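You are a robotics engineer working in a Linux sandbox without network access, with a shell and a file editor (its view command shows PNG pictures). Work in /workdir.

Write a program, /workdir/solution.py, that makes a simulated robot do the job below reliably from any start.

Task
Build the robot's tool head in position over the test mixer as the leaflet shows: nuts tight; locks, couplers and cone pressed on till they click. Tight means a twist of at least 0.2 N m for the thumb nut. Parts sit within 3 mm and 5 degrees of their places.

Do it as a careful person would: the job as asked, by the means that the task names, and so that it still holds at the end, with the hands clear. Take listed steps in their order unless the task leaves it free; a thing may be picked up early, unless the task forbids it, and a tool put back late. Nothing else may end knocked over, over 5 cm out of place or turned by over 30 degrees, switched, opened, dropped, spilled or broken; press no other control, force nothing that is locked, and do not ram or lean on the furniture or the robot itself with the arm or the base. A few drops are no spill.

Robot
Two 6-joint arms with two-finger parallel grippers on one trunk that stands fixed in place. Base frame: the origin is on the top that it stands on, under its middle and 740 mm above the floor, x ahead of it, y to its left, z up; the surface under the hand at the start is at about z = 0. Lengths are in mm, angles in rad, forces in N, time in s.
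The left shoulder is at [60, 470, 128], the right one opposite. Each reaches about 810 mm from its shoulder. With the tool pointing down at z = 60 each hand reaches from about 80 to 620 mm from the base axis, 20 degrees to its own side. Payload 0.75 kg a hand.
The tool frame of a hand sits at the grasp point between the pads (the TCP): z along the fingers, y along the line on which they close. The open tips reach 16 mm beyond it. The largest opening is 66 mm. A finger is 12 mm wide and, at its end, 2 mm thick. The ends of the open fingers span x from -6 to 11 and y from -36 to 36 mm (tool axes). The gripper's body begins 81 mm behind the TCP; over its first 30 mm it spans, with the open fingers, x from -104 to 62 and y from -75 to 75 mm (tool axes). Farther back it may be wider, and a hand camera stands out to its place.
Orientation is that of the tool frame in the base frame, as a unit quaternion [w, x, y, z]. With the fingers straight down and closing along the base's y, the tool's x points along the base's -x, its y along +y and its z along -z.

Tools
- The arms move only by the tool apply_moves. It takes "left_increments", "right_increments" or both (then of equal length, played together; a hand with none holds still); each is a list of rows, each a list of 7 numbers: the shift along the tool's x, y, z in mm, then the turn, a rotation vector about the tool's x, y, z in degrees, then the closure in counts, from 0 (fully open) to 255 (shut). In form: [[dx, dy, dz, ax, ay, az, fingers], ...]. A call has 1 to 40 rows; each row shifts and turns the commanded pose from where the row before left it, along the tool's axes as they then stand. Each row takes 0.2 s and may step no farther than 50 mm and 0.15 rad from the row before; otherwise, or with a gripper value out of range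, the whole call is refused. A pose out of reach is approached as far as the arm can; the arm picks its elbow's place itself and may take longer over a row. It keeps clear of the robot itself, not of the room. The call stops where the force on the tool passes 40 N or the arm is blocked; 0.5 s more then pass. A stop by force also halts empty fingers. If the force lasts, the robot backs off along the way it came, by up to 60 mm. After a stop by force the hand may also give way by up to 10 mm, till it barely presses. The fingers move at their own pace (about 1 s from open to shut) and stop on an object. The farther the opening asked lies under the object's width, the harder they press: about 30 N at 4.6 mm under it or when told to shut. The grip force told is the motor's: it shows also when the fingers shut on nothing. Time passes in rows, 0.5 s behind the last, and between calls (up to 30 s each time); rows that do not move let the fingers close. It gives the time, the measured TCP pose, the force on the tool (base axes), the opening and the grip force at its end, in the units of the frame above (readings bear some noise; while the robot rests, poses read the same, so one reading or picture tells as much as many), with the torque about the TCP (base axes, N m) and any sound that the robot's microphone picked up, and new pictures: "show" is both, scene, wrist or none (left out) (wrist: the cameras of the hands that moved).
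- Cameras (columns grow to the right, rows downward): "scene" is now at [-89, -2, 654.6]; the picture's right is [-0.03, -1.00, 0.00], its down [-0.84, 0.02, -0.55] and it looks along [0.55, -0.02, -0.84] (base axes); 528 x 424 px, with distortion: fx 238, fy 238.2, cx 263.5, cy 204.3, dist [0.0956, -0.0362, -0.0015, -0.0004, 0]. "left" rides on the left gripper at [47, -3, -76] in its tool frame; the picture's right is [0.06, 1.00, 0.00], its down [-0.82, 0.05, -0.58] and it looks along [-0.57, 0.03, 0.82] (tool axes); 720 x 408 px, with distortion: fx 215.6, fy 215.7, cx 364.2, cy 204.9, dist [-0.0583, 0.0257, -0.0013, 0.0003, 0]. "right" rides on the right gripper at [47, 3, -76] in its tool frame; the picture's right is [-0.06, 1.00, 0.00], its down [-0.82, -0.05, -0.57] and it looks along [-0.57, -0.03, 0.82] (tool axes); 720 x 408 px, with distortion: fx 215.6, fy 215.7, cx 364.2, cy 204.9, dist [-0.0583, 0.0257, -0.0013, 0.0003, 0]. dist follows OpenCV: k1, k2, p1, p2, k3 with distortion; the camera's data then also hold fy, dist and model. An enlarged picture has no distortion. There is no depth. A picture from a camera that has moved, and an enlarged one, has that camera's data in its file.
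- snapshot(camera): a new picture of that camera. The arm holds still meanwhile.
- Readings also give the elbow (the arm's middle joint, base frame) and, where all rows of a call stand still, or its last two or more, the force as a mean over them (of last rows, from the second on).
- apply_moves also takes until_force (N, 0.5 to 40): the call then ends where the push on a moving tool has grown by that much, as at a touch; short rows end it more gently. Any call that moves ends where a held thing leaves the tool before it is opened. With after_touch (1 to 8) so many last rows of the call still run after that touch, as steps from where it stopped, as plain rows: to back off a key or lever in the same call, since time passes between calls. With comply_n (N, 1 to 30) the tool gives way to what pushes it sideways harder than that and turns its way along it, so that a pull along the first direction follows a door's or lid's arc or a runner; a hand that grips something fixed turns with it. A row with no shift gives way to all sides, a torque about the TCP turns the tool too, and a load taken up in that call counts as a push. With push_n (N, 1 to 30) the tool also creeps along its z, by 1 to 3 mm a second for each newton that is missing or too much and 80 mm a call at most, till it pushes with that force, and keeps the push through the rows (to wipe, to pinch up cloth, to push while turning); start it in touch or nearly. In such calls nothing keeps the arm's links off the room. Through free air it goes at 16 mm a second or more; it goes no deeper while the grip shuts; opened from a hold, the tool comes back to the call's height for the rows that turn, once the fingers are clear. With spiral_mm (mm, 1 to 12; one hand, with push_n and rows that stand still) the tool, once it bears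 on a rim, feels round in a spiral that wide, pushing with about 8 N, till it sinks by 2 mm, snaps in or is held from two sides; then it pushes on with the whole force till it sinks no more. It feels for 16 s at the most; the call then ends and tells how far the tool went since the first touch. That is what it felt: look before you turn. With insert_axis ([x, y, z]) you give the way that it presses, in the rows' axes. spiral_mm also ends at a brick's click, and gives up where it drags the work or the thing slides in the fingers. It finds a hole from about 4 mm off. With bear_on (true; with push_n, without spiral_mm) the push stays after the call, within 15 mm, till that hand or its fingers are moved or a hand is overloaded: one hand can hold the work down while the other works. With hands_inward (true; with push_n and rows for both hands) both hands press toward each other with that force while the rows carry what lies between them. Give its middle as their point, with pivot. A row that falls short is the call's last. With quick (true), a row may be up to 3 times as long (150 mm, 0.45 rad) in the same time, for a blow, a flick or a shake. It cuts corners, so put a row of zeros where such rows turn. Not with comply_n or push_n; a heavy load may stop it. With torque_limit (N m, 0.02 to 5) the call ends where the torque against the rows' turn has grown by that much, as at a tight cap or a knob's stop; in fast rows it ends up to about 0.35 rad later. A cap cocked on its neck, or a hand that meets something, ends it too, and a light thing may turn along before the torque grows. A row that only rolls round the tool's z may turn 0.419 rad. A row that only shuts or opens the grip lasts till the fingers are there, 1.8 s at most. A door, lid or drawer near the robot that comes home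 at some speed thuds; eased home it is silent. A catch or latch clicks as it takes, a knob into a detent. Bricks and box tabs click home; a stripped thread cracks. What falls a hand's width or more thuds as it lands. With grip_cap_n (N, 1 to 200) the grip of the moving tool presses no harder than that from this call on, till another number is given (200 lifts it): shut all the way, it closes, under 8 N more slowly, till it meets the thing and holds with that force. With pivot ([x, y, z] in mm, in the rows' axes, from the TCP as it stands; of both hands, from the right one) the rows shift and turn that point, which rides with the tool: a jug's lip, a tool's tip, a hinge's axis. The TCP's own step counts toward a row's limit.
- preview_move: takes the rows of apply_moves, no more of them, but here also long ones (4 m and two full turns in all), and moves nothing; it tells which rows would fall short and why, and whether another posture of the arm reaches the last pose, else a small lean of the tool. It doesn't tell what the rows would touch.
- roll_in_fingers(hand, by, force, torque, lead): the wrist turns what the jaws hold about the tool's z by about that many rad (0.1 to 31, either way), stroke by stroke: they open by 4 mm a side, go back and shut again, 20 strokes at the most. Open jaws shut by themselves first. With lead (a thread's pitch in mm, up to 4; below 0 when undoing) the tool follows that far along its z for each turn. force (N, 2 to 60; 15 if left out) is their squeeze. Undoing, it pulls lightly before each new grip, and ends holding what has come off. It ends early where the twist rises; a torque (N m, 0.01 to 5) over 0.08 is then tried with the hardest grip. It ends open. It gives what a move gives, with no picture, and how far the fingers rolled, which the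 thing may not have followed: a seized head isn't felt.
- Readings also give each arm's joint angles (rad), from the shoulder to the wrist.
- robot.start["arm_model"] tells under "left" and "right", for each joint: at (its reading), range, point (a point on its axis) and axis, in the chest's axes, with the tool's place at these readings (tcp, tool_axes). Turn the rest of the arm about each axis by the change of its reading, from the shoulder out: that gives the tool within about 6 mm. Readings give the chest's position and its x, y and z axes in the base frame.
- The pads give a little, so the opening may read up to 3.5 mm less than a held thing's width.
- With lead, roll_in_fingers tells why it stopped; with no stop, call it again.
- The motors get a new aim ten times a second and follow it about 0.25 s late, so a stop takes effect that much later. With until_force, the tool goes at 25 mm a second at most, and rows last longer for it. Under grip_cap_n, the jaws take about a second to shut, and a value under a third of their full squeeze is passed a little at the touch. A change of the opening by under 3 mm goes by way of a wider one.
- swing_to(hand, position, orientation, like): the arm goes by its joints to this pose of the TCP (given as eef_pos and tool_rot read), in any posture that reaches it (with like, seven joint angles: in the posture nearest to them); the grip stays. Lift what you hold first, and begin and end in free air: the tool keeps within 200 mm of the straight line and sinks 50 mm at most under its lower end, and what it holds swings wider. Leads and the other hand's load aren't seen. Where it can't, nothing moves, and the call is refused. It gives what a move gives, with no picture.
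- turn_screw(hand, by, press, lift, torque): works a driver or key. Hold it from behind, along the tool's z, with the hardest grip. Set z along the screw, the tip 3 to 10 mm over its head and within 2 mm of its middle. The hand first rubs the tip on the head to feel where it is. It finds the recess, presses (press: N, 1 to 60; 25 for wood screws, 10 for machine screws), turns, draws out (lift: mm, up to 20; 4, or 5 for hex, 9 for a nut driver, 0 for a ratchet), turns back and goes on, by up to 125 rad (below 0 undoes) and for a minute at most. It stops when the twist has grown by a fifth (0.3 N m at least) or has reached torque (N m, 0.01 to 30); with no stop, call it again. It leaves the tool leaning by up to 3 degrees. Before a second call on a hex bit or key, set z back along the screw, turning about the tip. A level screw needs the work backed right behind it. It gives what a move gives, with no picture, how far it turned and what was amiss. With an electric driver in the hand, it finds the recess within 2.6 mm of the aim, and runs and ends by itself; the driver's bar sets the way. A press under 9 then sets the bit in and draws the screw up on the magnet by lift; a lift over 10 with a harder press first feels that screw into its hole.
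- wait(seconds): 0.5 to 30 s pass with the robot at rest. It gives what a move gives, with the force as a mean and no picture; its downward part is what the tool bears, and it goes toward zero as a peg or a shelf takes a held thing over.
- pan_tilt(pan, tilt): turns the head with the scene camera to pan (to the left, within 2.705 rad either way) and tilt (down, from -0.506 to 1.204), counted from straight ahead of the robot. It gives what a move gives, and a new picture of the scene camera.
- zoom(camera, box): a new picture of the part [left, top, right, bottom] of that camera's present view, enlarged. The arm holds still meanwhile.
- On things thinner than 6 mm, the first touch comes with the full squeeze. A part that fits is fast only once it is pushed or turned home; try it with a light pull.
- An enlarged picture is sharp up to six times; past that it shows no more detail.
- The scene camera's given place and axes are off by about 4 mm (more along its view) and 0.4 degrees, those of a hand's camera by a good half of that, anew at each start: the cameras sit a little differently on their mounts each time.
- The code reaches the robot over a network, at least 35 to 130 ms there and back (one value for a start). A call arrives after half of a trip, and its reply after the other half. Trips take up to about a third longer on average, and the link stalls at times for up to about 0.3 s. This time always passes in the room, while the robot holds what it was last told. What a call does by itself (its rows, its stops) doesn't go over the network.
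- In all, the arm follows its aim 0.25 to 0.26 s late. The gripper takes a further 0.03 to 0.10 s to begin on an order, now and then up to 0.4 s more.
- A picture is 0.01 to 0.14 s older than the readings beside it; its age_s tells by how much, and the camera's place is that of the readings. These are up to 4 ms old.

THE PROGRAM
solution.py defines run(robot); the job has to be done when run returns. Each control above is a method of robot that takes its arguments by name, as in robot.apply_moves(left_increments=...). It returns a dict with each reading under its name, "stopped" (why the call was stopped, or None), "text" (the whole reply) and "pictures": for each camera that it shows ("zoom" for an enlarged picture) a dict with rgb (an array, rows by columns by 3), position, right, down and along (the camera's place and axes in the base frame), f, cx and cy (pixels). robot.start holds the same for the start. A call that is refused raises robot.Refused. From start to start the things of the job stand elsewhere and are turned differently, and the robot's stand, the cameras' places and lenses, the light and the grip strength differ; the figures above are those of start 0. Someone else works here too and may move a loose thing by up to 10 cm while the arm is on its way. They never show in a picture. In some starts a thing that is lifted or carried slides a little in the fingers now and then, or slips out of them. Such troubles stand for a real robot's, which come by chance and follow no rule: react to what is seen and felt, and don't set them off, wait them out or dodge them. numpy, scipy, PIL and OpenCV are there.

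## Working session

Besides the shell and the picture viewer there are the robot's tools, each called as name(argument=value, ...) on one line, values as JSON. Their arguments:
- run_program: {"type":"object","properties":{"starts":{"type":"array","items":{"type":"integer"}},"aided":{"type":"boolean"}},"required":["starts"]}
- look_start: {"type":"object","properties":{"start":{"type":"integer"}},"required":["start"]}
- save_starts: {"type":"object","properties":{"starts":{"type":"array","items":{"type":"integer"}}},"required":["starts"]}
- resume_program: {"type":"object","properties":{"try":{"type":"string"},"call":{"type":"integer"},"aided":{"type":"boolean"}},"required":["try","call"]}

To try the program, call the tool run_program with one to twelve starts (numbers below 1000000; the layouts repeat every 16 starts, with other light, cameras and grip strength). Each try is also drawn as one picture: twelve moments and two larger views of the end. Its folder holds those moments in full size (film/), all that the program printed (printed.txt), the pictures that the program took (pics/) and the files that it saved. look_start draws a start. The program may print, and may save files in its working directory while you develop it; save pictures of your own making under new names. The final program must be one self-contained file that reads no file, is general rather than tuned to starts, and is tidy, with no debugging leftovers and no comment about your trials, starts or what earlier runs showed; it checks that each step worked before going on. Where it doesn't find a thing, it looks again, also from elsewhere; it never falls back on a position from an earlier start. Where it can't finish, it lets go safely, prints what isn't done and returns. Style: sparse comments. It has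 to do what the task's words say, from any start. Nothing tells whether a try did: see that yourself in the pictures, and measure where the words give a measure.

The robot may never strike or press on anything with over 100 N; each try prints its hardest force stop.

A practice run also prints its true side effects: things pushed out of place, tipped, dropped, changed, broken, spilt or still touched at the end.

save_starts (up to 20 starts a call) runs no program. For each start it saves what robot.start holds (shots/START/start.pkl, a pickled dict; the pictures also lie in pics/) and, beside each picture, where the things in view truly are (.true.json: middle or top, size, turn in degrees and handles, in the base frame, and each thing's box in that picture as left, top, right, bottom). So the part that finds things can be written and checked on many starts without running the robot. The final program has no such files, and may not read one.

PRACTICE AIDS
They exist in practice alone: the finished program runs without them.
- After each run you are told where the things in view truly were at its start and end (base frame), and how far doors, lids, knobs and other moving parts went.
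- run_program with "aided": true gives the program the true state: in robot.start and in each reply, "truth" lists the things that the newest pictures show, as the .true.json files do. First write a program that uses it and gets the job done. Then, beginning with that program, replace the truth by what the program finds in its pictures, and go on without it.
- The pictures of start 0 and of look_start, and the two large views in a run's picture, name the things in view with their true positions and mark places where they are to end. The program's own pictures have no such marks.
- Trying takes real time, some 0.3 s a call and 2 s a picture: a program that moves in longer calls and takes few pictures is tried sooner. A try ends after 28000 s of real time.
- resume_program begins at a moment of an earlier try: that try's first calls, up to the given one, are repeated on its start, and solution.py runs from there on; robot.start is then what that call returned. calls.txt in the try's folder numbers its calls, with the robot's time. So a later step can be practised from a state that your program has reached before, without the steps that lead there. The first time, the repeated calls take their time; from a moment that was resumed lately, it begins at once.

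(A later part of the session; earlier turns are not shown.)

```bash
cd /workdir && sed -n 1,520p solution.py
```

```text
"""Builds the tool head over the test mixer, step by step as the leaflet shows.

Lengths are in mm. Every part has an edge model; the cameras lay these models on their pictures to tell
where the parts are, and the same fits keep a model of each arm's true pose up to date.
"""
import re
from collections import namedtuple
from contextlib import suppress
from itertools import cycle, permutations, product

import cv2
import numpy as np
from scipy.spatial import cKDTree
from scipy.spatial.transform import Rotation

inv = np.linalg.inv
norm = np.linalg.norm
SIDES = (-1, 1)


class Trouble(Exception):
    """A step did not go as planned."""


# ---------------------------------------------------------------- poses

def pose(p=(0, 0, 0), R=np.eye(3)):
    T = np.eye(4)
    T[:3, :3], T[:3, 3] = R, p
    return T


def spin(v):
    return cv2.Rodrigues(np.array(v, float))[0]


def turn_of(R):
    return Rotation.from_matrix(R[:3, :3]).as_rotvec()


def about_y(degrees):
    return spin([0, np.radians(degrees), 0])


def about_z(degrees):
    return spin([0, 0, np.radians(degrees)])


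def yaw_of(T):
    return np.degrees(np.arctan2(T[1, 0] - T[0, 1], T[0, 0] + T[1, 1]))


def tilt_of(T):
    return np.degrees(np.arccos(np.clip(T[2, 2], -1, 1)))


def twist(v):
    return pose(v[:3], spin(v[3:]))


def twist_of(T):
    return np.r_[T[:3, 3], turn_of(T)]


def carry(T, P):
    return np.asarray(P, float) @ T[:3, :3].T + T[:3, 3]


def raised(T, dz):
    return pose((0, 0, dz)) @ T


def between(A, B, share):
    return pose(A[:3, 3] + share * (B[:3, 3] - A[:3, 3]), A[:3, :3] @ spin(share * turn_of(inv(A) @ B)))


def cube(p, half):
    return p + half * np.array([(i, j, k) for i in SIDES for j in SIDES for k in SIDES])


def spread(mm, degrees):
    """The covariance of a pose that may be off by so much along and about its axes."""
    return np.diag(np.r_[np.broadcast_to(mm, 3), np.radians(np.broadcast_to(degrees, 3))] ** 2 + 1e-10)


# ---------------------------------------------------------------- shapes

def block(x, y, sx, sy, z0, z1, soft=0.0):
    return 'block', np.array([x, y, (z0 + z1) / 2]), np.array([sx, sy, z1 - z0]) / 2, soft


def rod(x, y, d, z0, z1, top=None, soft=0.0):
    return 'rod', np.array([x, y, (z0 + z1) / 2]), np.array([d, top or d, z1 - z0]) / 2, soft


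def ring(x, y, d, z):
    return 'ring', np.array([x, y, z], float), np.array([d, d, 0]) / 2, 0.0


def patch(x, y, z, sx, sy, sz=0):
    return 'patch', np.array([x, y, z], float), np.array([sx, sy, sz]) / 2, 0.0


def wire(a, b):
    return 'wire', (np.array(a) + b) / 2, (np.array(b) - a) / 2, 0.0


def hulls(shape):
    """The corner points of each solid of a shape."""
    a = np.linspace(0, 2 * np.pi, 16, endpoint=False)
    for kind, c, h, _ in shape:
        if kind == 'block':
            yield cube(c, h)
        elif kind == 'rod':
            ends = (h[0], -h[2]), (h[1], h[2])
            yield c + np.vstack([np.c_[r * np.cos(a), r * np.sin(a), 0 * a + z] for r, z in ends])


def outline(shape, eye, step):
    """Points on the edges of a shape that face the eye, and the edges' directions."""
    P, D = [], []

    def line(a, b):
        n = max(2, int(norm(b - a) / step))
        P.append(a + np.outer((np.arange(n) + 0.5) / n, b - a))
        D.append(np.tile((b - a) / norm(b - a), (n, 1)))

    def arc(c, r, mid, half):
        n = max(6, int(2 * half * r / step))
        a = mid + half * (2 * (np.arange(n) + 0.5) / n - 1)
        P.append(c + r * np.c_[np.cos(a), np.sin(a), 0 * a])
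        D.append(np.c_[-np.sin(a), np.cos(a), 0 * a])

    for kind, c, h, soft in shape:
        e = eye - c
        if kind in ('block', 'patch'):
            h = h - 0.3 * soft
            for k, i, j in ((0, 1, 2), (1, 2, 0), (2, 0, 1)):
                for si in (-1, 1)[:2 if h[i] else 1]:
                    for sj in (-1, 1)[:2 if h[j] else 1]:
                        if h[k] and (kind == 'patch' or si * e[i] > h[i] or sj * e[j] > h[j]):
                            a = np.zeros(3)
                            a[i], a[j] = si * h[i], sj * h[j]
                            line(c + a - np.eye(3)[k] * h[k], c + a + np.eye(3)[k] * h[k])
        elif kind == 'wire':
            line(c - h, c + h)
        elif kind == 'ring':
            arc(c, h[0], 0, np.pi)
        else:
            mid = np.arctan2(e[1], e[0])
            reach = (h[0] + h[1]) / 2 + e[2] * (h[1] - h[0]) / (2 * h[2])
            half = np.arccos(np.clip(reach / np.hypot(e[0], e[1]), -1, 1))
            for r, s in ((h[0], -1), (h[1], 1)):
                width = np.pi if s * e[2] > h[2] else half
                if width > 0.2:
                    arc(c + [0, 0, s * (h[2] - 0.3 * soft)], r - 0.3 * soft, mid, width)
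            for a in (mid - half, mid + half) if 0.2 < half < 3 else ():
                out = np.array([np.cos(a), np.sin(a), 0])
                line(c + h[0] * out - [0, 0, h[2] - soft], c + h[1] * out + [0, 0, h[2] - soft])
    return np.vstack(P), np.vstack(D)


def hidden(P, eye, shape, grow=-0.45):
    """Which points the solids of a shape hide from the eye."""
    out = np.zeros(len(P), bool)
    D = eye - P
    D[np.abs(D) < 1e-9] = 1e-9
    for kind, c, h, soft in shape:
        if kind not in ('block', 'rod'):
            continue
        Q = P - c
        h = np.maximum(h + grow - 0.3 * soft, 0.05)
        a, b = (-h - Q) / D, (h - Q) / D
        near, far = np.minimum(a, b), np.maximum(a, b)
        if kind == 'block':
            near, far = near.max(1), far.min(1)
        else:
            dd, qd = (D[:, :2] ** 2).sum(1), (Q[:, :2] * D[:, :2]).sum(1)
            root = np.sqrt(np.maximum(qd ** 2 - dd * ((Q[:, :2] ** 2).sum(1) - h[:2].min() ** 2), 0))
            near = np.maximum(near[:, 2], (-qd - root) / dd)
            far = np.minimum(far[:, 2], (-qd + root) / dd)
        out |= (np.maximum(near, 0) < np.minimum(far, 1))
    return out


# ---------------------------------------------------------------- pictures

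class Picture:
    def __init__(self, data):
        self.rgb = np.ascontiguousarray(data['rgb'])
        self.f, self.c = float(data['f']), np.array([data['cx'], data['cy']], float)
        self.size = np.array(self.rgb.shape[1::-1])
        axes = np.c_[data['right'], data['down'], data['along']]
        self.cam = pose(data['position'], Rotation.from_matrix(axes).as_matrix())
        self.tone = np.log(self.rgb.astype(np.float32) + 25)
        self.mask = np.zeros(self.rgb.shape[:2], bool)
        self.blurred = {}

    def smooth(self, sigma):
        if sigma not in self.blurred:
            self.blurred[sigma] = cv2.GaussianBlur(self.tone, (0, 0), sigma)
        return self.blurred[sigma]

    def project(self, P):
        Q = carry(inv(self.cam), P)
        return self.f * Q[..., :2] / np.maximum(Q[..., 2:], 1) + self.c

    def on_level(self, uv, z):
        d = self.cam[:3, :3] @ np.r_[(np.asarray(uv) - self.c) / self.f, 1]
        return self.cam[:3, 3] + d * (z - self.cam[2, 3]) / d[2]

    def mat(self):
        """The tone of the blue mat in this picture."""
        tones = self.tone[::4, ::4][~self.mask[::4, ::4]]
        blueness = tones[:, 2] - tones[:, 0]
        return np.median(tones[blueness > np.percentile(blueness, 88) - 0.1], 0)

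    def scale(self, p):
        return self.f / norm(p - self.cam[:3, 3])

    def clear(self, uv, margin=3):
        ok = ((uv > margin) & (uv < self.size - 1 - margin)).all(1)
        u, v = uv[ok].round().astype(int).T
        ok[ok] = ~self.mask[v, u]
        return ok

    def covered(self, solids, grow):
        """The pixels that convex solids cover, each given by its corner points."""
        out = np.zeros(self.mask.shape, np.uint8)
        for P in solids:
            hull = cv2.convexHull(np.clip(self.project(P), -9000, 9000).round().astype(np.int32))
            cv2.fillConvexPoly(out, hull, 1)
            if grow:
                cv2.polylines(out, [hull], True, 1, 2 * int(grow))
        return out > 0

    def edges(self, things, others=(), pixels=5):
        """The visible edge points of placed shapes, and their directions."""
        eye = self.cam[:3, 3]
        Ps, Ds = [], []
        for shape, T in things:
            P, D = outline(shape, carry(inv(T), eye), max(0.6, pixels / self.scale(T[:3, 3])))
            Ps.append(carry(T, P))
            Ds.append(D @ T[:3, :3].T)
        P, D = np.vstack(Ps), np.vstack(Ds)
        keep = (P - eye) @ self.cam[:3, 2] > 20
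        keep &= (np.abs(self.project(P) - self.size / 2) < self.size / 2 + 60).all(1)
        P, D = P[keep], D[keep]
        for shape, T in [*things, *others]:
            keep = ~hidden(carry(inv(T), P), carry(inv(T), eye), shape)
            P, D = P[keep], D[keep]
        return P, D

    def normals(self, P, D):
        uv = self.project(P)
        t = self.project(P + 0.1 * D) - uv
        t /= norm(t, axis=1, keepdims=True) + 1e-9
        return uv, np.c_[-t[:, 1], t[:, 0]]

    def nearest_edge(self, uv, n, reach):
        """How far along each normal the likeliest edge lies, and how distinct it is."""
        step = max(0.5, reach / 6)
        s = np.arange(-15, 16) * step
        tone = self.smooth(0.8 if step < 1 else 1.4 if step < 2 else 2.2)
        line = 0
        for side in (-2, 0, 2):
            at = (uv + side * n[:, ::-1] * [1, -1])[:, None] + s[:, None] * n[:, None]
            line = line + cv2.remap(tone, at.astype(np.float32), None, cv2.INTER_LINEAR,
                                    borderMode=cv2.BORDER_REPLICATE) / 3
        g = norm(line[:, 2:] - line[:, :-2], axis=2) / (2 * min(step, 1.5))
        mid, before, after = g[:, 1:-1], g[:, :-2], g[:, 2:]
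        strength = np.where((mid >= before) & (mid > after), mid ** 2 / (mid ** 2 + 0.03 ** 2), 0)
        rank = strength * mid ** 0.25 * np.exp(-0.5 * (s[2:-2] / reach) ** 2)
        i, k = np.arange(len(uv)), rank.argmax(1)
        bend = np.minimum(before[i, k] - 2 * mid[i, k] + after[i, k], -1e-9)
        return s[2:-2][k] + step * np.clip(0.5 * (before[i, k] - after[i, k]) / bend, -1, 1), strength[i, k]


def disc(radius):
    return cv2.getStructuringElement(cv2.MORPH_ELLIPSE, (2 * int(radius) + 1,) * 2)


def shifts(pic, P, D, reach, tolerance, most):
    """The picture shifts, within reach, that lay the most edge points on like edges."""
    cell = max(1.0, tolerance / 1.5)
    r = int(reach / cell) + 1
    uv, n = pic.normals(P, D)
    low = np.clip(uv.min(0) - reach - 10, 0, pic.size - 20).astype(int)
    high = np.clip(uv.max(0) + reach + 10, low + 20, pic.size).astype(int)
    part = np.s_[low[1]:high[1], low[0]:high[0]]
    small = cv2.resize(pic.smooth(0.8)[part], None, fx=1 / cell, fy=1 / cell, interpolation=cv2.INTER_AREA)
    blind = cv2.resize(pic.mask[part].astype(np.float32), small.shape[1::-1]) > 0
    gx, gy = cv2.Scharr(small, -1, 1, 0) / 32, cv2.Scharr(small, -1, 0, 1) / 32
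    total = (gx ** 2 + gy ** 2).sum(2)
    at = np.floor((uv - low + 0.5) / cell).astype(int)
    kind = np.round(np.arctan2(n[:, 1], n[:, 0]) / np.pi * 8).astype(int) % 8
    inside = ((at >= -r) & (at < np.array(small.shape[1::-1]) + r)).all(1)
    score = np.zeros((2 * r + 1, 2 * r + 1), np.float32)
    for k in range(8):
        g = ((gx * np.cos(k * np.pi / 8) + gy * np.sin(k * np.pi / 8)) ** 2).sum(2)
        like = g / (g + 0.05 ** 2) * (g / (total + 1e-9)) ** 3
        like[blind] = 0.15
        like = np.pad(cv2.GaussianBlur(like, (0, 0), 0.8), 2 * r, constant_values=0.15)
        for u, v in at[inside & (kind == k)] + r:
            score += like[v:v + 2 * r + 1, u:u + 2 * r + 1]
    peaks = np.argwhere(score == cv2.dilate(score, np.ones((5, 5))))
    peaks = peaks[np.argsort(-score[tuple(peaks.T)])[:most]]
    return (peaks[:, ::-1] - r) * cell


class Fit:
    """The rigid move that lays the edges of placed shapes on a picture.

    prior is the covariance of that move in the axes of frame; search and reach are in mm.
    """

    def __init__(self, pic, things, others, frame, prior, search=0.0, reach=1.5, guesses=(np.zeros(6),)):
        self.pic, self.frame, self.stiffness = pic, frame, inv(prior)
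        self.x, self.score, self.count, self.cov, self.move = np.zeros(6), 0.0, 0, prior, np.eye(4)
        P, D = pic.edges(things, others)
        if len(P) < 15:
            return
        self.scale = pic.scale(np.median(P, 0))
        starts = list(guesses)
        for x in guesses if search else ():
            M = self.move_of(x)
            A = self.slopes(carry(M, P)).mean(0)
            gain = prior @ A.T @ inv(A @ prior @ A.T + np.eye(2))
            found = shifts(pic, carry(M, P), D @ M[:3, :3].T, search * self.scale, reach * self.scale, 3)
            starts += [x + gain @ shift for shift in found]
        fine = self.fine = max(1.5, 0.3 * self.scale)
        ladder = np.geomspace(max(reach * self.scale, fine), fine, 7)
        thin = slice(None, None, len(P) // 350 + 1)
        tried = [self.refine(x, ladder, P[thin], D[thin]) for x in starts]
        most = max(t[2] for t in tried) or 1
        x = max(tried, key=lambda t: t[1] * (t[2] / most) ** 0.5 * np.exp(-0.01 * t[0] @ self.stiffness @ t[0]))[0]
        M = self.move_of(x)
        P, D = pic.edges([(shape, M @ T) for shape, T in things], others)
        self.x, self.score, self.count, H = self.refine(x, [1.5 * fine, fine, fine], carry(inv(M), P), D @ M[:3, :3])
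        self.cov, self.move = inv(H), self.move_of(self.x)

    def move_of(self, x):
        return self.frame @ twist(x) @ inv(self.frame)

    def slopes(self, P):
        pic = self.pic
        Q = carry(inv(pic.cam), P)
        A = np.zeros((len(P), 2, 3))
        A[:, 0, 0] = A[:, 1, 1] = 1
        A[:, :, 2] = -Q[:, :2] / Q[:, 2:]
        A = (A * (pic.f / Q[:, 2])[:, None, None]) @ (pic.cam[:3, :3].T @ self.frame[:3, :3])
        return np.concatenate([A, np.cross(carry(inv(self.frame), P)[:, None], A)], 2)

    def refine(self, x, reaches, points, directions):
        H, score, count = self.stiffness, 0.0, 0
        for px in reaches:
            M = self.move_of(x)
            P = carry(M, points)
            uv, n = self.pic.normals(P, directions @ M[:3, :3].T)
            ok = self.pic.clear(uv)
            if ok.sum() < 15:
                return x, 0.0, 0, H
            off, strength = self.pic.nearest_edge(uv[ok], n[ok], px)
            J = np.einsum('ni,nij->nj', n[ok], self.slopes(P[ok]))
            noise, dx = max(0.5, 0.2 * self.scale) * px / self.fine * np.sqrt(max(1, ok.sum() / 60)), np.zeros(6)
            for _ in range(4):
                w = strength / (1 + ((off - J @ dx) / (0.5 * px)) ** 2) ** 2 / noise ** 2
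                H = (J.T * w) @ J + self.stiffness
                dx = np.linalg.solve(H, (J.T * w) @ off - self.stiffness @ x)
            x = x + dx
            near = np.exp(-0.5 * ((off - J @ dx) / max(1.2, 0.25 * self.scale)) ** 2)
            score, count = float((strength * near).mean()), int(ok.sum())
        return x, score, count, H


class Camera:
    """Takes undistorted pictures of a part of a camera's view."""

    def __init__(self, robot, name):
        data = robot.start['pictures'][name]
        self.robot, self.name = robot, name
        self.lens = np.array([[data['f'], 0, data['cx']], [0, data['f'], data['cy']], [0, 0, 1]])
        self.dist = np.array(data['dist'] if data.get('dist') is not None else np.zeros(5), float)
        self.size = np.array(np.shape(data['rgb'])[1::-1], float)

    def take(self, points=None, closest=6.0):
        """points are in the camera's axes; the picture is enlarged as far as they stay in it."""
        low, high = np.zeros(2), self.size
        if points is not None:
            rays = np.c_[np.clip(points[:, :2] / np.maximum(points[:, 2:], 1), -1.6, 1.6), np.ones(len(points))]
            uv = cv2.projectPoints(rays, np.zeros(3), np.zeros(3), self.lens, self.dist)[0][:, 0]
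            low, high = np.clip(uv.min(0), 0, self.size), np.clip(uv.max(0), 0, self.size)
        span = self.size * max(((high - low) / self.size).max(), 1 / closest)
        corner = np.clip((low + high - span) / 2, 0, self.size - span)
        box = [int(v) for v in np.r_[corner, corner + span].round()]
        return Picture(self.robot.zoom(camera=self.name, box=box)['pictures']['zoom'])


# ---------------------------------------------------------------- parts

# Paints as lightness, warmth and purpleness against the mat, with their tolerances.
YELLOW = (0.15, 1.75, -0.58), (0.25, 0.4, 0.18)
RED = (-0.33, 1.5, 0.55), (0.35, 0.4, 0.2)
BRASS = (-0.22, 1.55, -0.35), (0.25, 0.35, 0.15)
TAN = (-0.1, 1.1, -0.17), (0.35, 0.25, 0.1)
ORANGE = (-0.1, 1.7, 0.02), (0.3, 0.4, 0.2)
BLUE = (-0.05, -0.8, -0.05), (0.35, 0.35, 0.18)
BLACK = (-1.17, 0.28, 0.0), (0.3, 0.3, 0.18)
STEEL = (0.28, 0.38, 0.01), (0.22, 0.15, 0.1)
SLATE = (-0.37, 0.33, 0.01), (0.22, 0.13, 0.1)
CREAM = (0.52, 0.5, -0.02), (0.2, 0.17, 0.1)


class Kind:
    """A kind of part, in its own axes: x ahead, y along its length, z up from its foot.

    face: the size and height of its most telling painted face; ways: in how many turns about z it looks the
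    same (0: round); width and tips: how wide it is where it is gripped, and how far down the fingertips go;
    entry: how far above its seat it first meets its mate; sunk: how deep it stands in the tray; weight in N;
    falls: the turns about x and y, in degrees, in which it can come to lie.
    """

    def __init__(self, name, shape, face, paint, ways, width=0.0, tips=0.0, entry=0.0, sunk=0.0, weight=0.0,
                 fastens=None, falls=((0, 90), (0, 180))):
        self.name, self.shape, self.face, self.paint, self.ways = name, shape, face, paint, ways
        self.width, self.tips, self.entry, self.sunk = width, tips, entry, sunk
        self.weight, self.fastens = weight, fastens
        self.corners = np.vstack(list(hulls(shape)))
        self.height = self.corners[:, 2].max()
        self.radius = norm(self.corners[:, :2], axis=1).max()
        self.size, self.rests = max(self.radius, self.height / 2), [np.eye(4)]
        for turn in falls:
            T = pose(R=spin(np.radians([*turn, 0]))) @ pose((0, 0, -self.height / 2))
            self.rests.append(raised(T, -carry(T, self.corners)[:, 2].min()))


def screws(x, y, z):
    return [ring(i * x, j * y, d, z - dz) for i in SIDES for j in SIDES for d, dz in ((6.2, 0.3), (2.1, 0))]


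POST_TOP, PIN_TOP, CUP_TOP, CUP_FLOOR = 94, 116.6, 48.4, 16
PINS, STUDS, SLOTS = 82, 48, 23.5
SENSOR_PORTS, AIR_PORTS = (21.5, 20), (-21.5, 20)

DOCK = Kind('dock', [
    block(0, 0, 120, 220, 0, 10, 1), block(0, 0, 62, 64.4, 10, 15.3, 1), block(-43.6, 0, 25.4, 68, 9, 43.8, 1.5),
    rod(0, 0, 50.1, 16, CUP_TOP), ring(0, 0, 37.2, CUP_TOP), *screws(53, 103, 12.7),
    *(block(0, s * PINS, 40, 22, 10, POST_TOP, 1) for s in SIDES),
    *(rod(0, s * PINS, 8, POST_TOP, PIN_TOP, soft=2) for s in SIDES)], (120, 220, 10), SLATE, 1)
TRAY = Kind('tray', [
    block(0, 0, 120.4, 200.4, 0, 6, 1), block(0, 15, 90, 160, 6, 20), *screws(53, 93, 8)],
    (120, 200, 6), CREAM, 1)
VIAL = Kind('setting vial', [
    rod(0, 0, 31, 0, 36), rod(0, 0, 31, 36, 44), rod(0, 0, 31, 44, 53), rod(0, 0, 35, 53, 62, soft=1)],
    (35, 35, 62), YELLOW, 0, width=35, tips=50, entry=CUP_TOP - CUP_FLOOR, falls=((0, 87), (0, 180)))
PLATE = Kind('carrier plate', [
    block(0, 0, 52, 192, 0, 10), *(ring(0, s * PINS, 9.3, 10) for s in SIDES),
    *(rod(0, s * STUDS, 5.9, 10, 86, soft=1.5) for s in SIDES), *(patch(0, s * SLOTS, 9.8, 17.4, 9) for s in SIDES)],
    (52, 192, 10), STEEL, 2, width=52, tips=2, entry=PIN_TOP - POST_TOP, weight=2.7, falls=((0, 90), (0, 107)))
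FINGER = Kind('gripper finger', [block(0, 0, 28, 14, 46, 57, 1), block(0, 0, 15.6, 7.7, 0, 46)],
              (28, 14, 57), TAN, 2, width=28, tips=48, entry=46, sunk=14, falls=((86, 0), (0, 82), (0, 180)))
LOCK = Kind('dock lock', [rod(0, 0, 17.7, 0, 17.7, soft=1.3), ring(0, 0, 11, 0)],
            (18, 18, 18), RED, 0, width=18, tips=6, entry=PIN_TOP - POST_TOP - 10, fastens='click')
BODY = Kind('gripper body', [
    block(0, 0, 60, 120, 12.8, 34), patch(-30, 0, 23.8, 0, 70, 16),
    *(block(0, s * STUDS, 52.4, 24, 0, 12.8) for s in SIDES), *(ring(0, s * STUDS, 7.4, 34) for s in SIDES),
    *(ring(SENSOR_PORTS[0], s * SENSOR_PORTS[1], d, 34.4) for s in SIDES for d in (16.1, 12.6)),
    *(ring(AIR_PORTS[0], s * AIR_PORTS[1], d, 34.4) for s in SIDES for d in (12, 8.1))],
    (60, 120, 34), STEEL, 1, width=60, tips=21, entry=76, weight=3.4,
    falls=((0, 90), (0, -90), (90, 0), (-90, 0), (0, 180)))
SENSOR = Kind('finger sensor', [
    rod(0, 0, 14, 16.5, 32.7, soft=0.5), ring(0, 0, 7.3, 33.1), rod(0, 0, 11.8, 0, 16.5, soft=1)],
    (14, 14, 33), ORANGE, 0, width=14, tips=21, entry=14, sunk=14)
COUPLER = Kind('air coupler', [
    rod(0, 0, 15, 8.2, 15.6, soft=0.5), rod(0, 0, 13.5, 15.6, 26.7, soft=1), ring(0, 0, 5.2, 27), rod(0, 0, 7, 0, 8.2)],
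    (14, 14, 27), BLUE, 0, width=14, tips=17, entry=7.5, sunk=8, fastens='click')
SLEEVE = Kind('spacer sleeve', [rod(0, 0, 17.6, 0, 19.8), ring(0, 0, 7.5, 19.8), ring(0, 0, 7.5, 0)],
              (18, 18, 20), BLACK, 0, width=18, tips=8, entry=42, falls=((0, 90),))
BAR = Kind('flange bar', [
    block(0, 0, 23.9, 123.9, 1.5, 7.5), *(ring(0, s * STUDS, 7.1, 8) for s in SIDES), rod(0, 0, 12, 8, 20, top=9.5)],
    (24, 124, 8), BLACK, 2, width=24, tips=1.5, entry=22, falls=((0, 90), (0, 121)))
NUT = Kind('thumb nut', [
    rod(0, 0, 25.9, 3.8, 13.6, soft=1), ring(0, 0, 6.4, 14), ring(0, 0, 24.5, 14),
    rod(0, 0, 13.8, 0, 4), ring(0, 0, 7, 0), ring(0, 0, 24.5, 3.6)],
    (25, 25, 14), BRASS, 0, width=26, tips=4, entry=14, fastens='thread')
CONE = Kind('changer cone', [
    rod(0, 0, 39.7, 0, 6), rod(0, 0, 40.3, 6, 10.2), rod(0, 0, 40, 10.2, 16.5), rod(0, 0, 21.5, 16.5, 32, top=15)],
    (40, 40, 16), STEEL, 0, width=40, tips=5, entry=12, fastens='click', falls=((0, 90), (0, 129)))
TRAY_TOP = 20
THREAD = 6.0


class Thing:
    def __init__(self, kind, T):
        self.kind, self.T = kind, T
        self.cov = spread((3, 3, 0), (0, 0, 1.5 if kind.ways or self.toppled else 0))
        self.caught, self.fast, self.thread, self.borne = kind.sunk, not kind.fastens, THREAD, 0.0

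    @property
    def toppled(self):
        return tilt_of(self.T) > 40

    @property
    def placed(self):
        return self.kind.shape, self.T

    @property
    def solids(self):
        return [carry(self.T, P) for P in hulls(self.kind.shape)]

    @property
    def middle(self):
        return carry(self.T, (0, 0, self.kind.height / 2))


# ---------------------------------------------------------------- finding things

MAT = np.log(np.float32([113, 140, 170]))
ROOM_LOW, ROOM_HIGH = np.array([-200, -800]), np.array([900, 800])
LEAFLET_SLOPE = 1.7
```

```bash
cd /workdir && ls runs/042_start41; cat runs/042_start41/printed.txt | tail -20; grep -n -i -E "seated|silent|caught|trouble|click" runs/042_start41/dev.txt | cut -c1-170 | head -40
```

```text
calls.txt
dev.txt
film
film.png
fits
log.pkl
pics
printed.txt
solution.py
state_0.pkl
state_1.pkl
state_10.pkl
state_2.pkl
state_3.pkl
state_4.pkl
state_5.pkl
state_6.pkl
state_7.pkl
state_8.pkl
state_9.pkl
87:[44] ## TROUBLE the setting vial is not where it was
1007:[811] ## TROUBLE the thumb nut is not fast
1078:[902] ## TROUBLE the thumb nut is not fast
```

```bash
cd /workdir && sed -n 520,1040p solution.py
```

```text
LEAFLET_SLOPE = 1.7
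Match = namedtuple('Match', 'merit T fit')


def height_at(heights, P):
    at = np.clip((P[..., :2] - ROOM_LOW).round().astype(int), 0, ROOM_HIGH - ROOM_LOW - 1)
    return heights[at[..., 0], at[..., 1]]


class TopView(Picture):
    """Pictures from one place, redrawn as if the camera looked straight down: a pixel is 1 mm of the table."""

    def __init__(self, pictures, low, high):
        eye = pictures[0].cam[:3, 3]
        self.low = np.array(low, int)
        x, y = np.mgrid[self.low[0]:int(high[0]), self.low[1]:int(high[1])]
        table = np.dstack([x, y, 0 * x])
        tone, seen = np.zeros((*x.shape, 3), np.float32), np.zeros(x.shape, bool)
        for pic in pictures:
            at = pic.project(table).astype(np.float32)
            valid = cv2.remap(np.pad(~pic.mask[2:-2, 2:-2], 2).astype(np.uint8), at, None, cv2.INTER_NEAREST) > 0
            tone[valid] = cv2.remap(pic.tone - pic.mat(), at, None, cv2.INTER_LINEAR)[valid]
            seen |= valid
        super().__init__(dict(rgb=np.uint8(np.clip(np.exp(tone + MAT) - 25, 0, 255)), position=eye, f=eye[2],
                              cx=eye[1] - self.low[1], cy=eye[0] - self.low[0],
                              right=(0, 1, 0), down=(1, 0, 0), along=(0, 0, -1)))
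        self.mask = cv2.dilate((~seen).astype(np.uint8), disc(2)) > 0
        colour = cv2.transform(tone, np.array([[1 / 3, 1 / 3, 1 / 3], [1, 0, -1], [0.5, -1, 0.5]]))
        self.colour = cv2.resize(colour, None, fx=0.5, fy=0.5, interpolation=cv2.INTER_AREA)
        light, warmth, purple = cv2.split(cv2.blur(colour, (3, 3)))
        self.bare = (light > -0.75) & (light < 0.3) & (np.abs(warmth) < 0.2) & (np.abs(purple) < 0.15)

    def painted(self, paint):
        """How like the paint each pixel is, at half size."""
        off = (((self.colour - np.float32(paint[0])) / np.float32(paint[1])) ** 2).sum(2)
        return np.exp(-off ** 2 / 12)

    def likely(self, kind, foot, like, within):
        """The poses in which the kind's face covers the most of its paint and has the least of it around."""
        sx, sy, z = kind.face
        grow = self.f / (self.f - foot - z) / 2
        n = int((kind.radius + 12) * grow)
        v, u = np.mgrid[-n:n + 1, -n:n + 1] / grow
        best, best_yaw = np.full(like.shape, -1, np.float32), np.zeros(like.shape)
        for yaw in np.radians(np.arange(-90, 90, 9) if kind.ways else [0]):
            a, b = v * np.cos(yaw) + u * np.sin(yaw), u * np.cos(yaw) - v * np.sin(yaw)
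            beyond = np.maximum(abs(a) - sx / 2, abs(b) - sy / 2) if kind.ways else np.hypot(a, b) - sx / 2
            inner, outer = beyond < 0, (beyond > 2) & (beyond < 9)
            score = cv2.filter2D(like, -1, np.float32(inner / inner.sum() - outer / outer.sum()))
            best_yaw[score > best] = np.degrees(yaw)
            best = np.maximum(best, score)
        peaks = np.argwhere((best == cv2.dilate(best, np.ones((13, 13)))) & (best > 0.15))
        found = [(self.on_level(2 * at[::-1] + 0.5, foot + z), best_yaw[tuple(at)], best[tuple(at)]) for at in peaks]
        found = sorted((f for f in found if within(f[0])), key=lambda f: -f[2])[:4]
        return [pose((*p[:2], foot), about_z(yaw)) for p, yaw, score in found if score > 0.65 * found[0][2]]

    def unexplained(self, known):
        """The pixels that show no known thing, or only one so low that a part may lie on it."""
        solids = [P for t in known for P in t.solids if t.kind.width or P[:, 2].max() > TRAY_TOP + 1]
        return np.float32(~self.covered(solids, 2) & ~self.mask)

    def blots(self, kind, known, backdrop, within, any_paint):
        """Where there are patches that may be of this kind and that nothing known accounts for, the likeliest first."""
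        like = self.painted(kind.paint)
        if any_paint:
            like = np.maximum(like, 0.7 * cv2.resize(np.float32(~self.bare), like.shape[::-1]))
        table = 2 * np.dstack(np.indices(like.shape)) + self.low
        for z in range(0, 270, 15):
            like[height_at(backdrop, table + (self.cam[:2, 3] - table) * z / self.f) > z] = 0
        like = cv2.blur(like * cv2.resize(self.unexplained(known), like.shape[::-1]), (3, 3))
        count, labels, stats, centres = cv2.connectedComponentsWithStats(np.uint8(like > 0.4))
        area, face = 4 * stats[:, 4], kind.face[0] * kind.face[1]
        largest = 4 * kind.radius * max(kind.height, 2 * kind.radius)
        sized = [i for i in range(1, count) if 0.1 * face < area[i] < largest]
        sized.sort(key=lambda i: -like[labels == i].mean() * min(1, area[i] / face) ** 0.5)
        places = [self.on_level(2 * centres[i] + 0.5, min(kind.face[0], 30) / 2) for i in sized]
        return [p for p in places if within(p)][:3]

    def find(self, kind, known, within, foot=0.0):
        """The pose of an upright part of this kind that is none of the known things, or None."""
        explained = self.covered([P for t in known for P in t.solids], 2) | self.mask
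        taken = self.covered([P for t in known if t.kind is not TRAY for P in t.solids], 0) | self.mask
        like = self.painted(kind.paint)
        free = cv2.resize(np.float32(~taken), like.shape[::-1])
        sx, sy, z = kind.face
        face = next(hulls([block(0, 0, sx, sy, z, z) if kind.ways else rod(0, 0, sx, z, z)]))
        best, least = None, 0.0
        for T in self.likely(kind, foot, like * free, within):
            for turn in (0, 180) if kind.ways == 1 else (0,):
                guess = T @ pose(R=about_z(turn))
                fit = Fit(self, [(kind.shape, guess)], [t.placed for t in known], guess,
                          spread((15, 15, 0), (0, 0, 6 if kind.ways else 0)), search=20, reach=4 if kind.ways else 2)
                thing = Thing(kind, fit.move @ guess)
                on_face = cv2.resize(np.float32(self.covered([carry(thing.T, face)], 0)), like.shape[::-1]) * free
                paint = (like * on_face).sum() / (on_face.sum() + 1)
                around = self.covered(thing.solids, 10) & ~self.covered(thing.solids, 4)
                alone = (self.bare | explained)[around].mean() if around.any() else 0
                merit = fit.score ** 2 * paint ** 0.5 * alone
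                if fit.score > 0.5 and paint > (0.15 if fit.score > 0.85 else 0.3) and alone > 0.55 and merit > least:
                    best, least = thing.T, merit
        return best

    def strangers(self, known):
        """How high unknown things ahead may be over each pixel's place, by how far their images stretch.

        The leaflet, which is white, leans back from its front edge.
        """
        other = ~self.bare & ~self.mask & ~self.covered([P for t in known for P in t.solids], 6)
        other = cv2.morphologyEx(other.astype(np.uint8), cv2.MORPH_OPEN, disc(3))
        other = cv2.morphologyEx(other, cv2.MORPH_CLOSE, disc(5))
        radii = np.arange(200, 1300)
        angles = np.radians(np.arange(-50, 50, 0.1))[:, None]
        at = np.dstack([self.c[0] + radii * np.sin(angles), self.c[1] + radii * np.cos(angles)])
        rays = cv2.remap(other, at.astype(np.float32), None, cv2.INTER_NEAREST) > 0
        end = np.minimum.accumulate(np.where(rays, radii[-1], radii)[:, ::-1], 1)[:, ::-1]
        front = np.maximum.accumulate(np.where(rays, 0, radii), 1)
        v, u = np.mgrid[:self.size[1], :self.size[0]] - self.c[::-1, None, None]
        at = np.float32(np.dstack([np.hypot(u, v) - radii[0], (np.degrees(np.arctan2(u, v)) + 50) / 0.1]))
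        tall, sloping = (cv2.remap(np.float32(rays * z), at, None, cv2.INTER_NEAREST)
                         for z in (self.f * (1 - radii / end) + 5, LEAFLET_SLOPE * (radii - front) + 15))
        white = cv2.resize(self.painted(CREAM), self.size) * other
        leaflet = cv2.blur(white, (120, 120)) > 0.2 * cv2.blur(np.float32(other), (120, 120))
        return np.where(leaflet, other * cv2.dilate(np.minimum(tall, sloping), np.ones((1, 141))), tall)


def levels(p, others):
    """The heights of the flat tops at a place."""
    return [carry(T, c)[2] + h[2] for shape, T in others for kind, c, h, _ in shape
            if kind == 'block' and (abs(carry(inv(T), p) - c) < h)[:2].all()] or [0.0]


class Inspection:
    """Close pictures of a part from several sides, from which to tell how it lies."""

    SLACK = spread(2, 1)

    def __init__(self, kind, point, pictures, known):
        self.kind, self.point, self.pictures = kind, point, pictures
        self.centre, self.others = (0, 0, kind.height / 2), [t.placed for t in known]
        self.painted = next(hulls([block(0, 0, 0.7 * kind.face[0], 0.7 * kind.face[1], kind.tips, kind.face[2])]))
        self.tops = [TopView([pic], point[:2] - 2 * kind.size - 60, point[:2] + 2 * kind.size + 60) for pic in pictures]
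        self.likes = [cv2.resize(top.painted(kind.paint), top.size) * top.unexplained(known) for top in self.tops]

    def fits(self, T, prior, search):
        """For each picture, the part's best pose near T."""
        frame, found = pose(carry(T, self.centre)), []
        for pic, top, like in zip(self.pictures, self.tops, self.likes):
            fit = Fit(pic, [(self.kind.shape, T)], self.others, frame, prior, search, reach=1 + 0.06 * search)
            on_paint = top.covered([carry(fit.move @ T, self.painted)], 0)
            paint = like[on_paint].sum() / (on_paint.sum() + 1)
            found.append(Match(max(0.0, fit.score - 0.45) * fit.count ** 0.5 * min(paint, 0.3), fit.move @ T, fit))
        return found

    def agreed(self, T, prior):
        """The pose near T on which the pictures agree."""
        for search in (20 + 0.5 * self.kind.size, 6):
            matches, stiffness, pull = self.fits(T, prior + self.SLACK, search), inv(prior), np.zeros(6)
            for fit in (m.fit for m in matches if m.merit > 0.4 * max(m.merit for m in matches)):
                told = inv(fit.cov) - fit.stiffness
                trust = inv(np.eye(6) + told @ self.SLACK)
                stiffness, pull = stiffness + trust @ told, pull + trust @ inv(fit.cov) @ fit.x
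            T = matches[0].fit.move_of(np.linalg.solve(stiffness, pull)) @ T
        merits = sorted(m.merit for m in self.fits(T, 2 * self.SLACK, 5))
        near = norm(carry(T, self.centre)[:2] - self.point[:2]) < self.kind.size + 25
        return Match(sum(merits) * (near and merits[-2:][0] > 0.3), T, None)

    def lie(self):
        """The part's pose, upright, fallen or leaning on something, or None."""
        kind, search, lies = self.kind, 20 + 0.5 * self.kind.size, []
        around = product(np.linspace(-1, 1, 5) * kind.size, repeat=2)
        feet = {max(levels(self.point + (*d, 0), self.others)) for d in around}
        for rest in kind.rests:
            yaws = range(0, 360, 12 if kind.size > 50 else 20) if kind.ways or abs(rest[2, 2]) < 0.9 else (0,)
            for foot in sorted(feet)[:3]:
                guesses = [pose((*self.point[:2], foot), about_z(yaw)) @ rest for yaw in yaws]
                found = [m for T in guesses for m in self.fits(T, spread((20, 20, 0), (0, 0, 8)), search)]
                found = sorted(found, key=lambda m: -m.merit)[:4]
                best = max((self.agreed(m.T, spread((20, 20, 0), (0, 0, 3))) for m in found), key=lambda m: m.merit)
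                borne = foot in levels(carry(best.T, self.centre), self.others)
                lies.append(best._replace(merit=best.merit * (1 if borne else 0.7)))
                if feet != {0}:
                    leaning = self.agreed(best.T, spread(10, 12))
                    lies.append(leaning._replace(merit=0.8 * leaning.merit))
        merit, T, _ = max(lies, key=lambda m: m.merit)
        if merit and not kind.ways:
            T = pose(T[:3, 3], about_z(np.degrees(np.arctan2(T[1, 2], T[0, 2]))) @ about_y(tilt_of(T)))
        return T if merit else None


# ---------------------------------------------------------------- arms

UPPER_ARM, FOREARM, HAND = 305.9, 300.0, 199.8
JOINT_LOW = np.array([-2.2, -1.7, 0.42, -1.4, 0.3, -2.95])
JOINT_HIGH = np.array([2.2, 1.18, 2.95, 1.4, 2.12, 2.95])
AXES = 2, 1, 1, 2, 1, 2
GIVE = np.array([0, 5, 5, 25, 25, 0]) * 1e-6
WIDEST = 66.0
HANG = np.array([0.5, 0.8, 0.8, 0.5, 0.5, 0.5])
DOWN = np.diag([-1.0, 1.0, -1.0])

# Sections of a finger (z; x from, to; y from, to beyond its tip's inner face) and of the rest of the hand.
FINGER_SECTIONS = (16, -1, 9.5, 0, 2), (-14, -12, 15.5, 3, 15.5), (-50, -31, 28, 4, 27), (-81, -31, 30, 4, 27)
HAND_BLOCKS = ((-22, 33, 75, -105, -81), (42, 62, 10, -100, -77), (-122, -22, 40, -150, -103),
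               (-35, 45, 50, -235, -105))


def upright(yaw, lean):
    """The tool's axes when it points down and then leans toward yaw, its camera trailing."""
    return about_z(yaw) @ about_y(-lean) @ DOWN


def loft(a, b, step):
    """Points on the skin of the solid between two sections."""
    a, b = np.array(a, float), np.array(b, float)
    spans = abs(a[0] - b[0]), max(a[2] - a[1], b[2] - b[1]), max(a[4] - a[3], b[4] - b[3])
    grid = np.stack(np.meshgrid(*(np.linspace(0, 1, int(s / step) + 2) for s in spans)), -1).reshape(-1, 3)
    t, u, v = grid[(grid % 1 == 0).any(1)].T
    z, x0, x1, y0, y1 = (a + np.outer(t, b - a)).T
    return np.c_[x0 + u * (x1 - x0), y0 + v * (y1 - y0), z]


def skin(shape, step=10):
    boxes = [(c - h, c + h) for kind, c, h, _ in shape if kind in ('block', 'rod')]
    return np.vstack([loft((a[2], a[0], b[0], a[1], b[1]), (b[2], a[0], b[0], a[1], b[1]), step) for a, b in boxes])


FINGER_PIECES = [loft(a, b, step) for a, b, step in zip(FINGER_SECTIONS, FINGER_SECTIONS[1:], (4, 7, 9))]
HAND_POINTS = np.vstack([loft((z0, x0, x1, -y, y), (z1, x0, x1, -y, y), 9 if z1 > -100 else 20)
                         for x0, x1, y, z0, z1 in HAND_BLOCKS])


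def fingers(opening):
    return [(P + [0, opening / 2, 0]) * [1, s, 1] for s in SIDES for P in FINGER_PIECES]


def finger_edges(opening):
    edges = []
    for s in SIDES:
        front, back = np.array([[9.2, s * opening / 2, 16], [-0.7, s * opening / 2, 16]])
        outer = front + [0, s * 1.63, 0]
        edges += [wire(front, back), wire(outer, outer + [5.68, s * 13.73, -30]),
                  wire(back, back + [-10.77, s * 2.97, -30])]
    return edges


class Arm:
    """Moves a hand to true poses.

    error holds what lies between the readings and the truth: joint offsets, sag, the base's and the camera's
    seat, and a rest that holds only near the present posture. A joint trails its command by an amount
    between two bounds, depending on which way it last went.
    """

    ERROR = np.r_[[0.03] * 6, 1e-5, 3e-5, 5e-5, 5e-5, 7, 7, 4, 0.003, 0.003, [0.8] * 3, [0.005] * 3,
                  [0.5] * 3, [0.003] * 3]

    def __init__(self, robot, side):
        self.robot, self.side = robot, side
        sign = 1 if side == 'left' else -1
        self.shoulder = np.array([60.0, sign * 470, 128])
        self.rest = pose((270, sign * 560, 290), DOWN)
        self.camera = Camera(robot, side)
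        self.error, self.cov = np.zeros(len(self.ERROR)), np.diag(self.ERROR ** 2)
        self.error[6:8] = -1.5e-5, -4e-5
        self.trail = np.array([(-2.5, -8, -13, -2.5, -3, -1.5), (2, 5, 2, 2, 2, 2.5)]) / 1000
        self.q = self.load = self.grip = self.held = self.lost = None
        self.counts, self.calibrated = 0, False
        self.added, self.sounds, self.idle_twists = np.zeros(6), [], [0.06]
        self.note(robot.start)
        self.command = self.read
        self.mount = inv(self.read) @ Picture(robot.start['pictures'][side]).cam
        self.mount[:3, 3] = 47, -3 * sign, -76
        self.given_mount = self.mount

    def links(self, q):
        """The frames of the six joints, the last one moved out to the TCP."""
        frames, T = [], pose(self.shoulder)
        for angle, axis, length in zip(q, AXES, (0, 0, UPPER_ARM, FOREARM, 0, HAND)):
            T = T @ pose((0, 0, length), spin(np.eye(3)[axis] * angle))
            frames.append(T)
        return frames

    def joints(self, T):
        wrist = T[:3, 3] - HAND * T[:3, 2] - self.shoulder
        bend = np.arccos(np.clip((wrist @ wrist - UPPER_ARM ** 2 - FOREARM ** 2) / (2 * UPPER_ARM * FOREARM), -1, 1))
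        turn = np.arctan2(wrist[1], wrist[0])
        dip = np.arctan2(norm(wrist[:2]), wrist[2])
        dip -= np.arctan2(FOREARM * np.sin(bend), UPPER_ARM + FOREARM * np.cos(bend))
        M = (spin([0, 0, turn]) @ spin([0, dip + bend, 0])).T @ T[:3, :3]
        return np.array([turn, dip, bend, np.arctan2(M[1, 2], M[0, 2]), np.arccos(np.clip(M[2, 2], -1, 1)),
                         np.arctan2(M[2, 1], -M[2, 0])])

    def levers(self, q, along):
        """The levers on the joints of a weight on the tool's axis."""
        frames = self.links(q)
        axes = np.array([F[:3, axis] for F, axis in zip(frames, AXES)])
        arms = carry(frames[5], (0, 0, along)) - np.array(frames)[:, :3, 3]
        return axes[:, 0] * arms[:, 1] - axes[:, 1] * arms[:, 0]

    def bent(self, q, error):
        return error[:6] + np.r_[0, error[6:10], 0] * self.levers(q, -90)

    def ends(self, error):
        base = pose(self.shoulder) @ twist(np.r_[error[10:15], 0]) @ pose(-self.shoulder)
        return base, twist(error[15:21] + error[21:])

    def truly(self, error):
        base, tip = self.ends(error)
        return base @ self.links(self.q + self.bent(self.q, error))[5] @ tip

    def readings_for(self, T):
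        base, tip = self.ends(self.error)
        q = self.joints(inv(base) @ T @ inv(tip))
        return q - self.bent(q, self.error)

    def slack(self, T):
        """How far the nearest joint would be from its limit."""
        base, tip = self.ends(self.error)
        q = self.joints(inv(base) @ T @ inv(tip))
        if q[2] < 0.05:
            return -1.0
        q = q - self.error[:6]
        return min((q - JOINT_LOW).min(), (JOINT_HIGH - q).min())

    def overreach(self, T):
        """By how many degrees the tool has to lean outward for its point to be within reach."""
        base, tip = self.ends(self.error)
        wrist = carry(inv(base) @ T @ inv(tip), (0, 0, -HAND)) - self.shoulder
        span = (UPPER_ARM + FOREARM) * np.cos((JOINT_LOW[2] + self.error[2] + 0.07) / 2)
        return max(0.0, norm(wrist) - span) / 2.7

    def within_reach(self, T):
        out = T[:2, 3] - self.shoulder[:2]
        lean = np.radians(min(25, self.overreach(T)))
        return pose(T[:3, 3], spin(np.array([out[1], -out[0], 0]) / norm(out) * lean) @ T[:3, :3])

    def note(self, reply):
        w, x, y, z = reply[self.side + '_tool_rot']
        self.reply, self.opening = reply, reply[self.side + '_gripper_width']
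        self.force = np.array(reply[self.side + '_wrist_force'])
        self.sounds += re.findall(r'\w+', ' '.join(re.findall(r'heard:(.*)', reply['text'])))
        self.note_pose(pose(reply[self.side + '_eef_pos'], Rotation.from_quat([x, y, z, w]).as_matrix()))

    def note_pose(self, read):
        self.read, q = read, self.joints(read)
        if self.q is not None:
            keep = np.r_[np.ones(21), np.full(6, 0.97 * np.exp(-norm(q - self.q) / 0.6))]
            self.error = self.error * keep
            self.cov = self.cov * np.outer(keep, keep) + np.diag((1 - keep ** 2) * self.ERROR ** 2)
        self.q = q
        self.tool = self.truly(self.error)

    @property
    def part(self):
        return self.tool @ self.held

    @property
    def weight(self):
        return self.load.kind.weight if self.load else 0.0

    @property
    def twist(self):
        """The torque with which the last joint turns the tool, its friction included."""
        return float(-self.read[:3, 2] @ self.reply[self.side + '_wrist_torque'])

    def swing(self, T):
        p, (x, y, z, w) = T[:3, 3].round(1), Rotation.from_matrix(T[:3, :3]).as_quat().round(3).tolist()
        self.note(self.robot.swing_to(hand=self.side, position=p.tolist(), orientation=[w, x, y, z]))
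        self.command, self.added = pose(p, Rotation.from_quat([x, y, z, w]).as_matrix()), np.zeros(6)

    def restart(self):
        """After a stop the robot counts from the measured pose, and adds the arm's sag by itself."""
        self.command, self.added = self.read, self.bounds(self.q, 0).mean(0)

    def regain(self):
        if self.added.any():
            self.swing(self.links(self.joints(self.command) + self.added)[5])

    def took(self, reply):
        """Notes a reply, and tells whether the call went as it was asked."""
        self.note(reply)
        stopped, short = reply['stopped'], 'out of reach' in reply['text']
        if stopped or short:
            self.restart()
        if self.load and (self.opening < self.grip.width - 8 or stopped and 'left the' in stopped):
            self.lost, self.load = self.load.kind, None
            raise Trouble(f'the {self.lost.name} slipped from the fingers')
        return not (stopped or short)

    def send(self, commands, **how):
        rows = []
        for T in commands:
            step = twist_of(inv(self.command) @ T)
            shift, turn = step[:3].round(1), np.degrees(step[3:]).round(2)  # the robot's own resolution
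            rows.append([*shift.tolist(), *turn.tolist(), self.counts])
            self.command = self.command @ pose(shift, spin(np.radians(turn)))
        return self.took(self.robot.apply_moves(**{self.side + '_increments': rows}, **how))

    def go(self, *goals, step=24.0, touching=False, **how):
        """Goes straight from one pose to the next, and tells whether it got through without a stop."""
        q, last = self.q, self.tool
        lead, commands, command = self.joints(self.command) + self.added - q, [], self.command
        for goal in map(self.within_reach, goals):
            if self.slack(goal) < -0.08:
                raise Trouble(f'a pose is beyond the {self.side} arm')
            n = int(max(norm(goal[:3, 3] - last[:3, 3]) / step, norm(turn_of(inv(last) @ goal)) / 0.1)) + 1
            for i in range(n):
                ahead = self.readings_for(between(last, goal, (i + 1) / n))
                lead, q = np.clip(lead + 15 * (ahead - q), *self.bounds(ahead, self.weight)), ahead
                aim = self.links(q + lead - self.added)[5]
                gap = twist_of(inv(command) @ aim)
                parts = int(max(norm(gap[:3]) / 48, norm(gap[3:]) / 0.145)) + 1
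                commands += [between(command, aim, (k + 1) / parts) for k in range(parts)]
                command = aim
            last = goal
        commands.append(command)
        for i in range(0, len(commands), 40):
            if not self.send(commands[i:i + 40], **how):
                return False
        if not touching:
            self.learn_trail(lead, q + lead - self.q)
        return True

    def bounds(self, q, weight):
        reach = UPPER_ARM * np.sin(q[1]) + FOREARM * np.sin(q[1] + q[2])
        return self.trail - np.outer((8.7e-5, 1.7e-5), np.eye(6)[1]) * reach + weight * GIVE * self.levers(q, 15)

    def learn_trail(self, lead, seen):
        low, high = self.bounds(self.q, self.weight)
        share = (lead - low) / (high - low)
        heavy = np.array([0, 1, 1, 0, 0, 0])
        rates = np.where(heavy, 0.35 * np.array([share < 0.1, share > 0.9]), 0.2)
        self.trail = self.trail + rates * np.clip(seen - lead, -0.01, 0.01)
        self.trail[0] = np.minimum(self.trail[0], self.trail[1] - 0.003)

    def move(self, *goals, **how):
        if not self.go(*goals, **how):
            raise Trouble(f'the {self.side} arm was held up: {self.reply["stopped"] or "out of reach"}')

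    def miss(self, goal, points):
        """How far points of the tool are from where the goal has them: sideways at most, and upward."""
        off = np.atleast_2d(carry(self.tool, points) - carry(goal, points))
        return norm(off[:, :2], axis=1).max(), off[:, 2].mean()

    def settle(self, goal, points, within, tries=5):
        """Comes down to the pose, till the given points of the tool are that near their places sideways."""
        for attempt in range(tries + 5):
            aside, high = self.miss(goal, points)
            most = (within * (1 + 0.15 * attempt), 2) if attempt < tries else (within + 2, 3.5)
            if aside < most[0] and abs(high) < most[1]:
                return
            self.move(*([raised(goal, 4)] if high < 3 else []), goal, step=8)
        raise Trouble(f'the {self.side} hand does not get to its place')

    def hanging(self):
        """The joint commands with which the arm neither pushes nor pulls where it is."""
        low, high = self.bounds(self.q, 0)
        return self.q + low + HANG * (high - low) - self.added

    def relax(self):
        goal = self.links(self.hanging())[5]
        self.send([between(self.command, goal, share) for share in (0.4, 0.7, 1)])

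    def roll(self, angle, pivot, **how):
        """Turns the tool about a line along its z, and tells whether it got through.

        Shoulder and elbow hang meanwhile, or their friction would pull on what the hand screws down.
        """
        q = self.joints(self.command)
        q[1:3] = self.hanging()[1:3]
        n = int(abs(angle) / 0.14) + 1
        turns = [pose(pivot, spin([0, 0, angle * i / n])) @ pose(-pivot) for i in range(n + 1)]
        return self.send([self.links(q)[5] @ turn for turn in turns], **how)

    def open_to(self, opening, **how):
        counts = int(round(255 * (1 - np.clip(opening, 0, WIDEST) / WIDEST)))
        if counts != self.counts:
            self.counts = counts
            self.send([self.command], **how)

    def points(self, T, opening, load=None):
        """Points on the hand, on the underside of the forearm and on a load, with the tool at T."""
        elbow, wrist = (F[:3, 3] for F in self.links(self.joints(T))[2:4])
        forearm = np.linspace(elbow, wrist, 20)[:, None] + [(i, j, -35) for i in (-20, 0, 20) for j in (-20, 0, 20)]
        own = np.vstack([*fingers(opening), HAND_POINTS, *([] if load is None else [load])])
        return np.vstack([carry(T, own), forearm.reshape(-1, 3)])

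    def picture(self, points=None):
        pic = self.camera.take(None if points is None else carry(inv(self.tool @ self.mount), points))
        self.note_pose(pic.cam @ inv(self.given_mount))
        pic.cam = self.tool @ self.mount
        pic.mask = pic.covered([carry(self.tool, P[P[:, 2] > -62]) for P in fingers(self.opening)], 0.012 * pic.f)
        return pic

    def find_fingers(self, opening):
        """Measures where the camera sits from where it sees the fingertips."""
        self.open_to(opening)
        edges = finger_edges(self.opening)
        pic = self.camera.take(carry(inv(self.mount), [(5, s * (self.opening / 2 + 18), 10) for s in SIDES]))
        pic.cam = self.mount
        fit = Fit(pic, [(edges, np.eye(4))], [], np.eye(4), spread(3, 0), search=7)
        if fit.score > 0.6:
            self.mount = inv(fit.move) @ self.mount
        return fit.score > 0.6

    def observe(self, pic, things, others, loose=None, least=0.45, trusted=0.0):
        """Lays things on a picture of this hand's camera, and corrects the arm's model and a loose thing by it.

        A fit that scores less than trusted is tried again without regard to the model.
        """
        frame, placed, cov = pose(things[0].middle), [t.placed for t in things], self.cov
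        pic.cam = self.tool @ self.mount

        def seeming(error):
            return inv(frame) @ self.tool @ inv(self.truly(error)) @ frame

        A = np.array([twist_of(seeming(self.error + d)) / d.sum() for d in np.diag(self.ERROR / 100)]).T
        own = loose.cov if loose else np.zeros((6, 6))
        prior = A @ cov @ A.T + own
        sd, size = np.sqrt(np.diag(prior)), things[0].kind.radius
        guesses = [np.eye(6)[5] * sd[5] * k for k in ((0, -1.3, 1.3) if sd[5] * size > 3 else (0,))]
```

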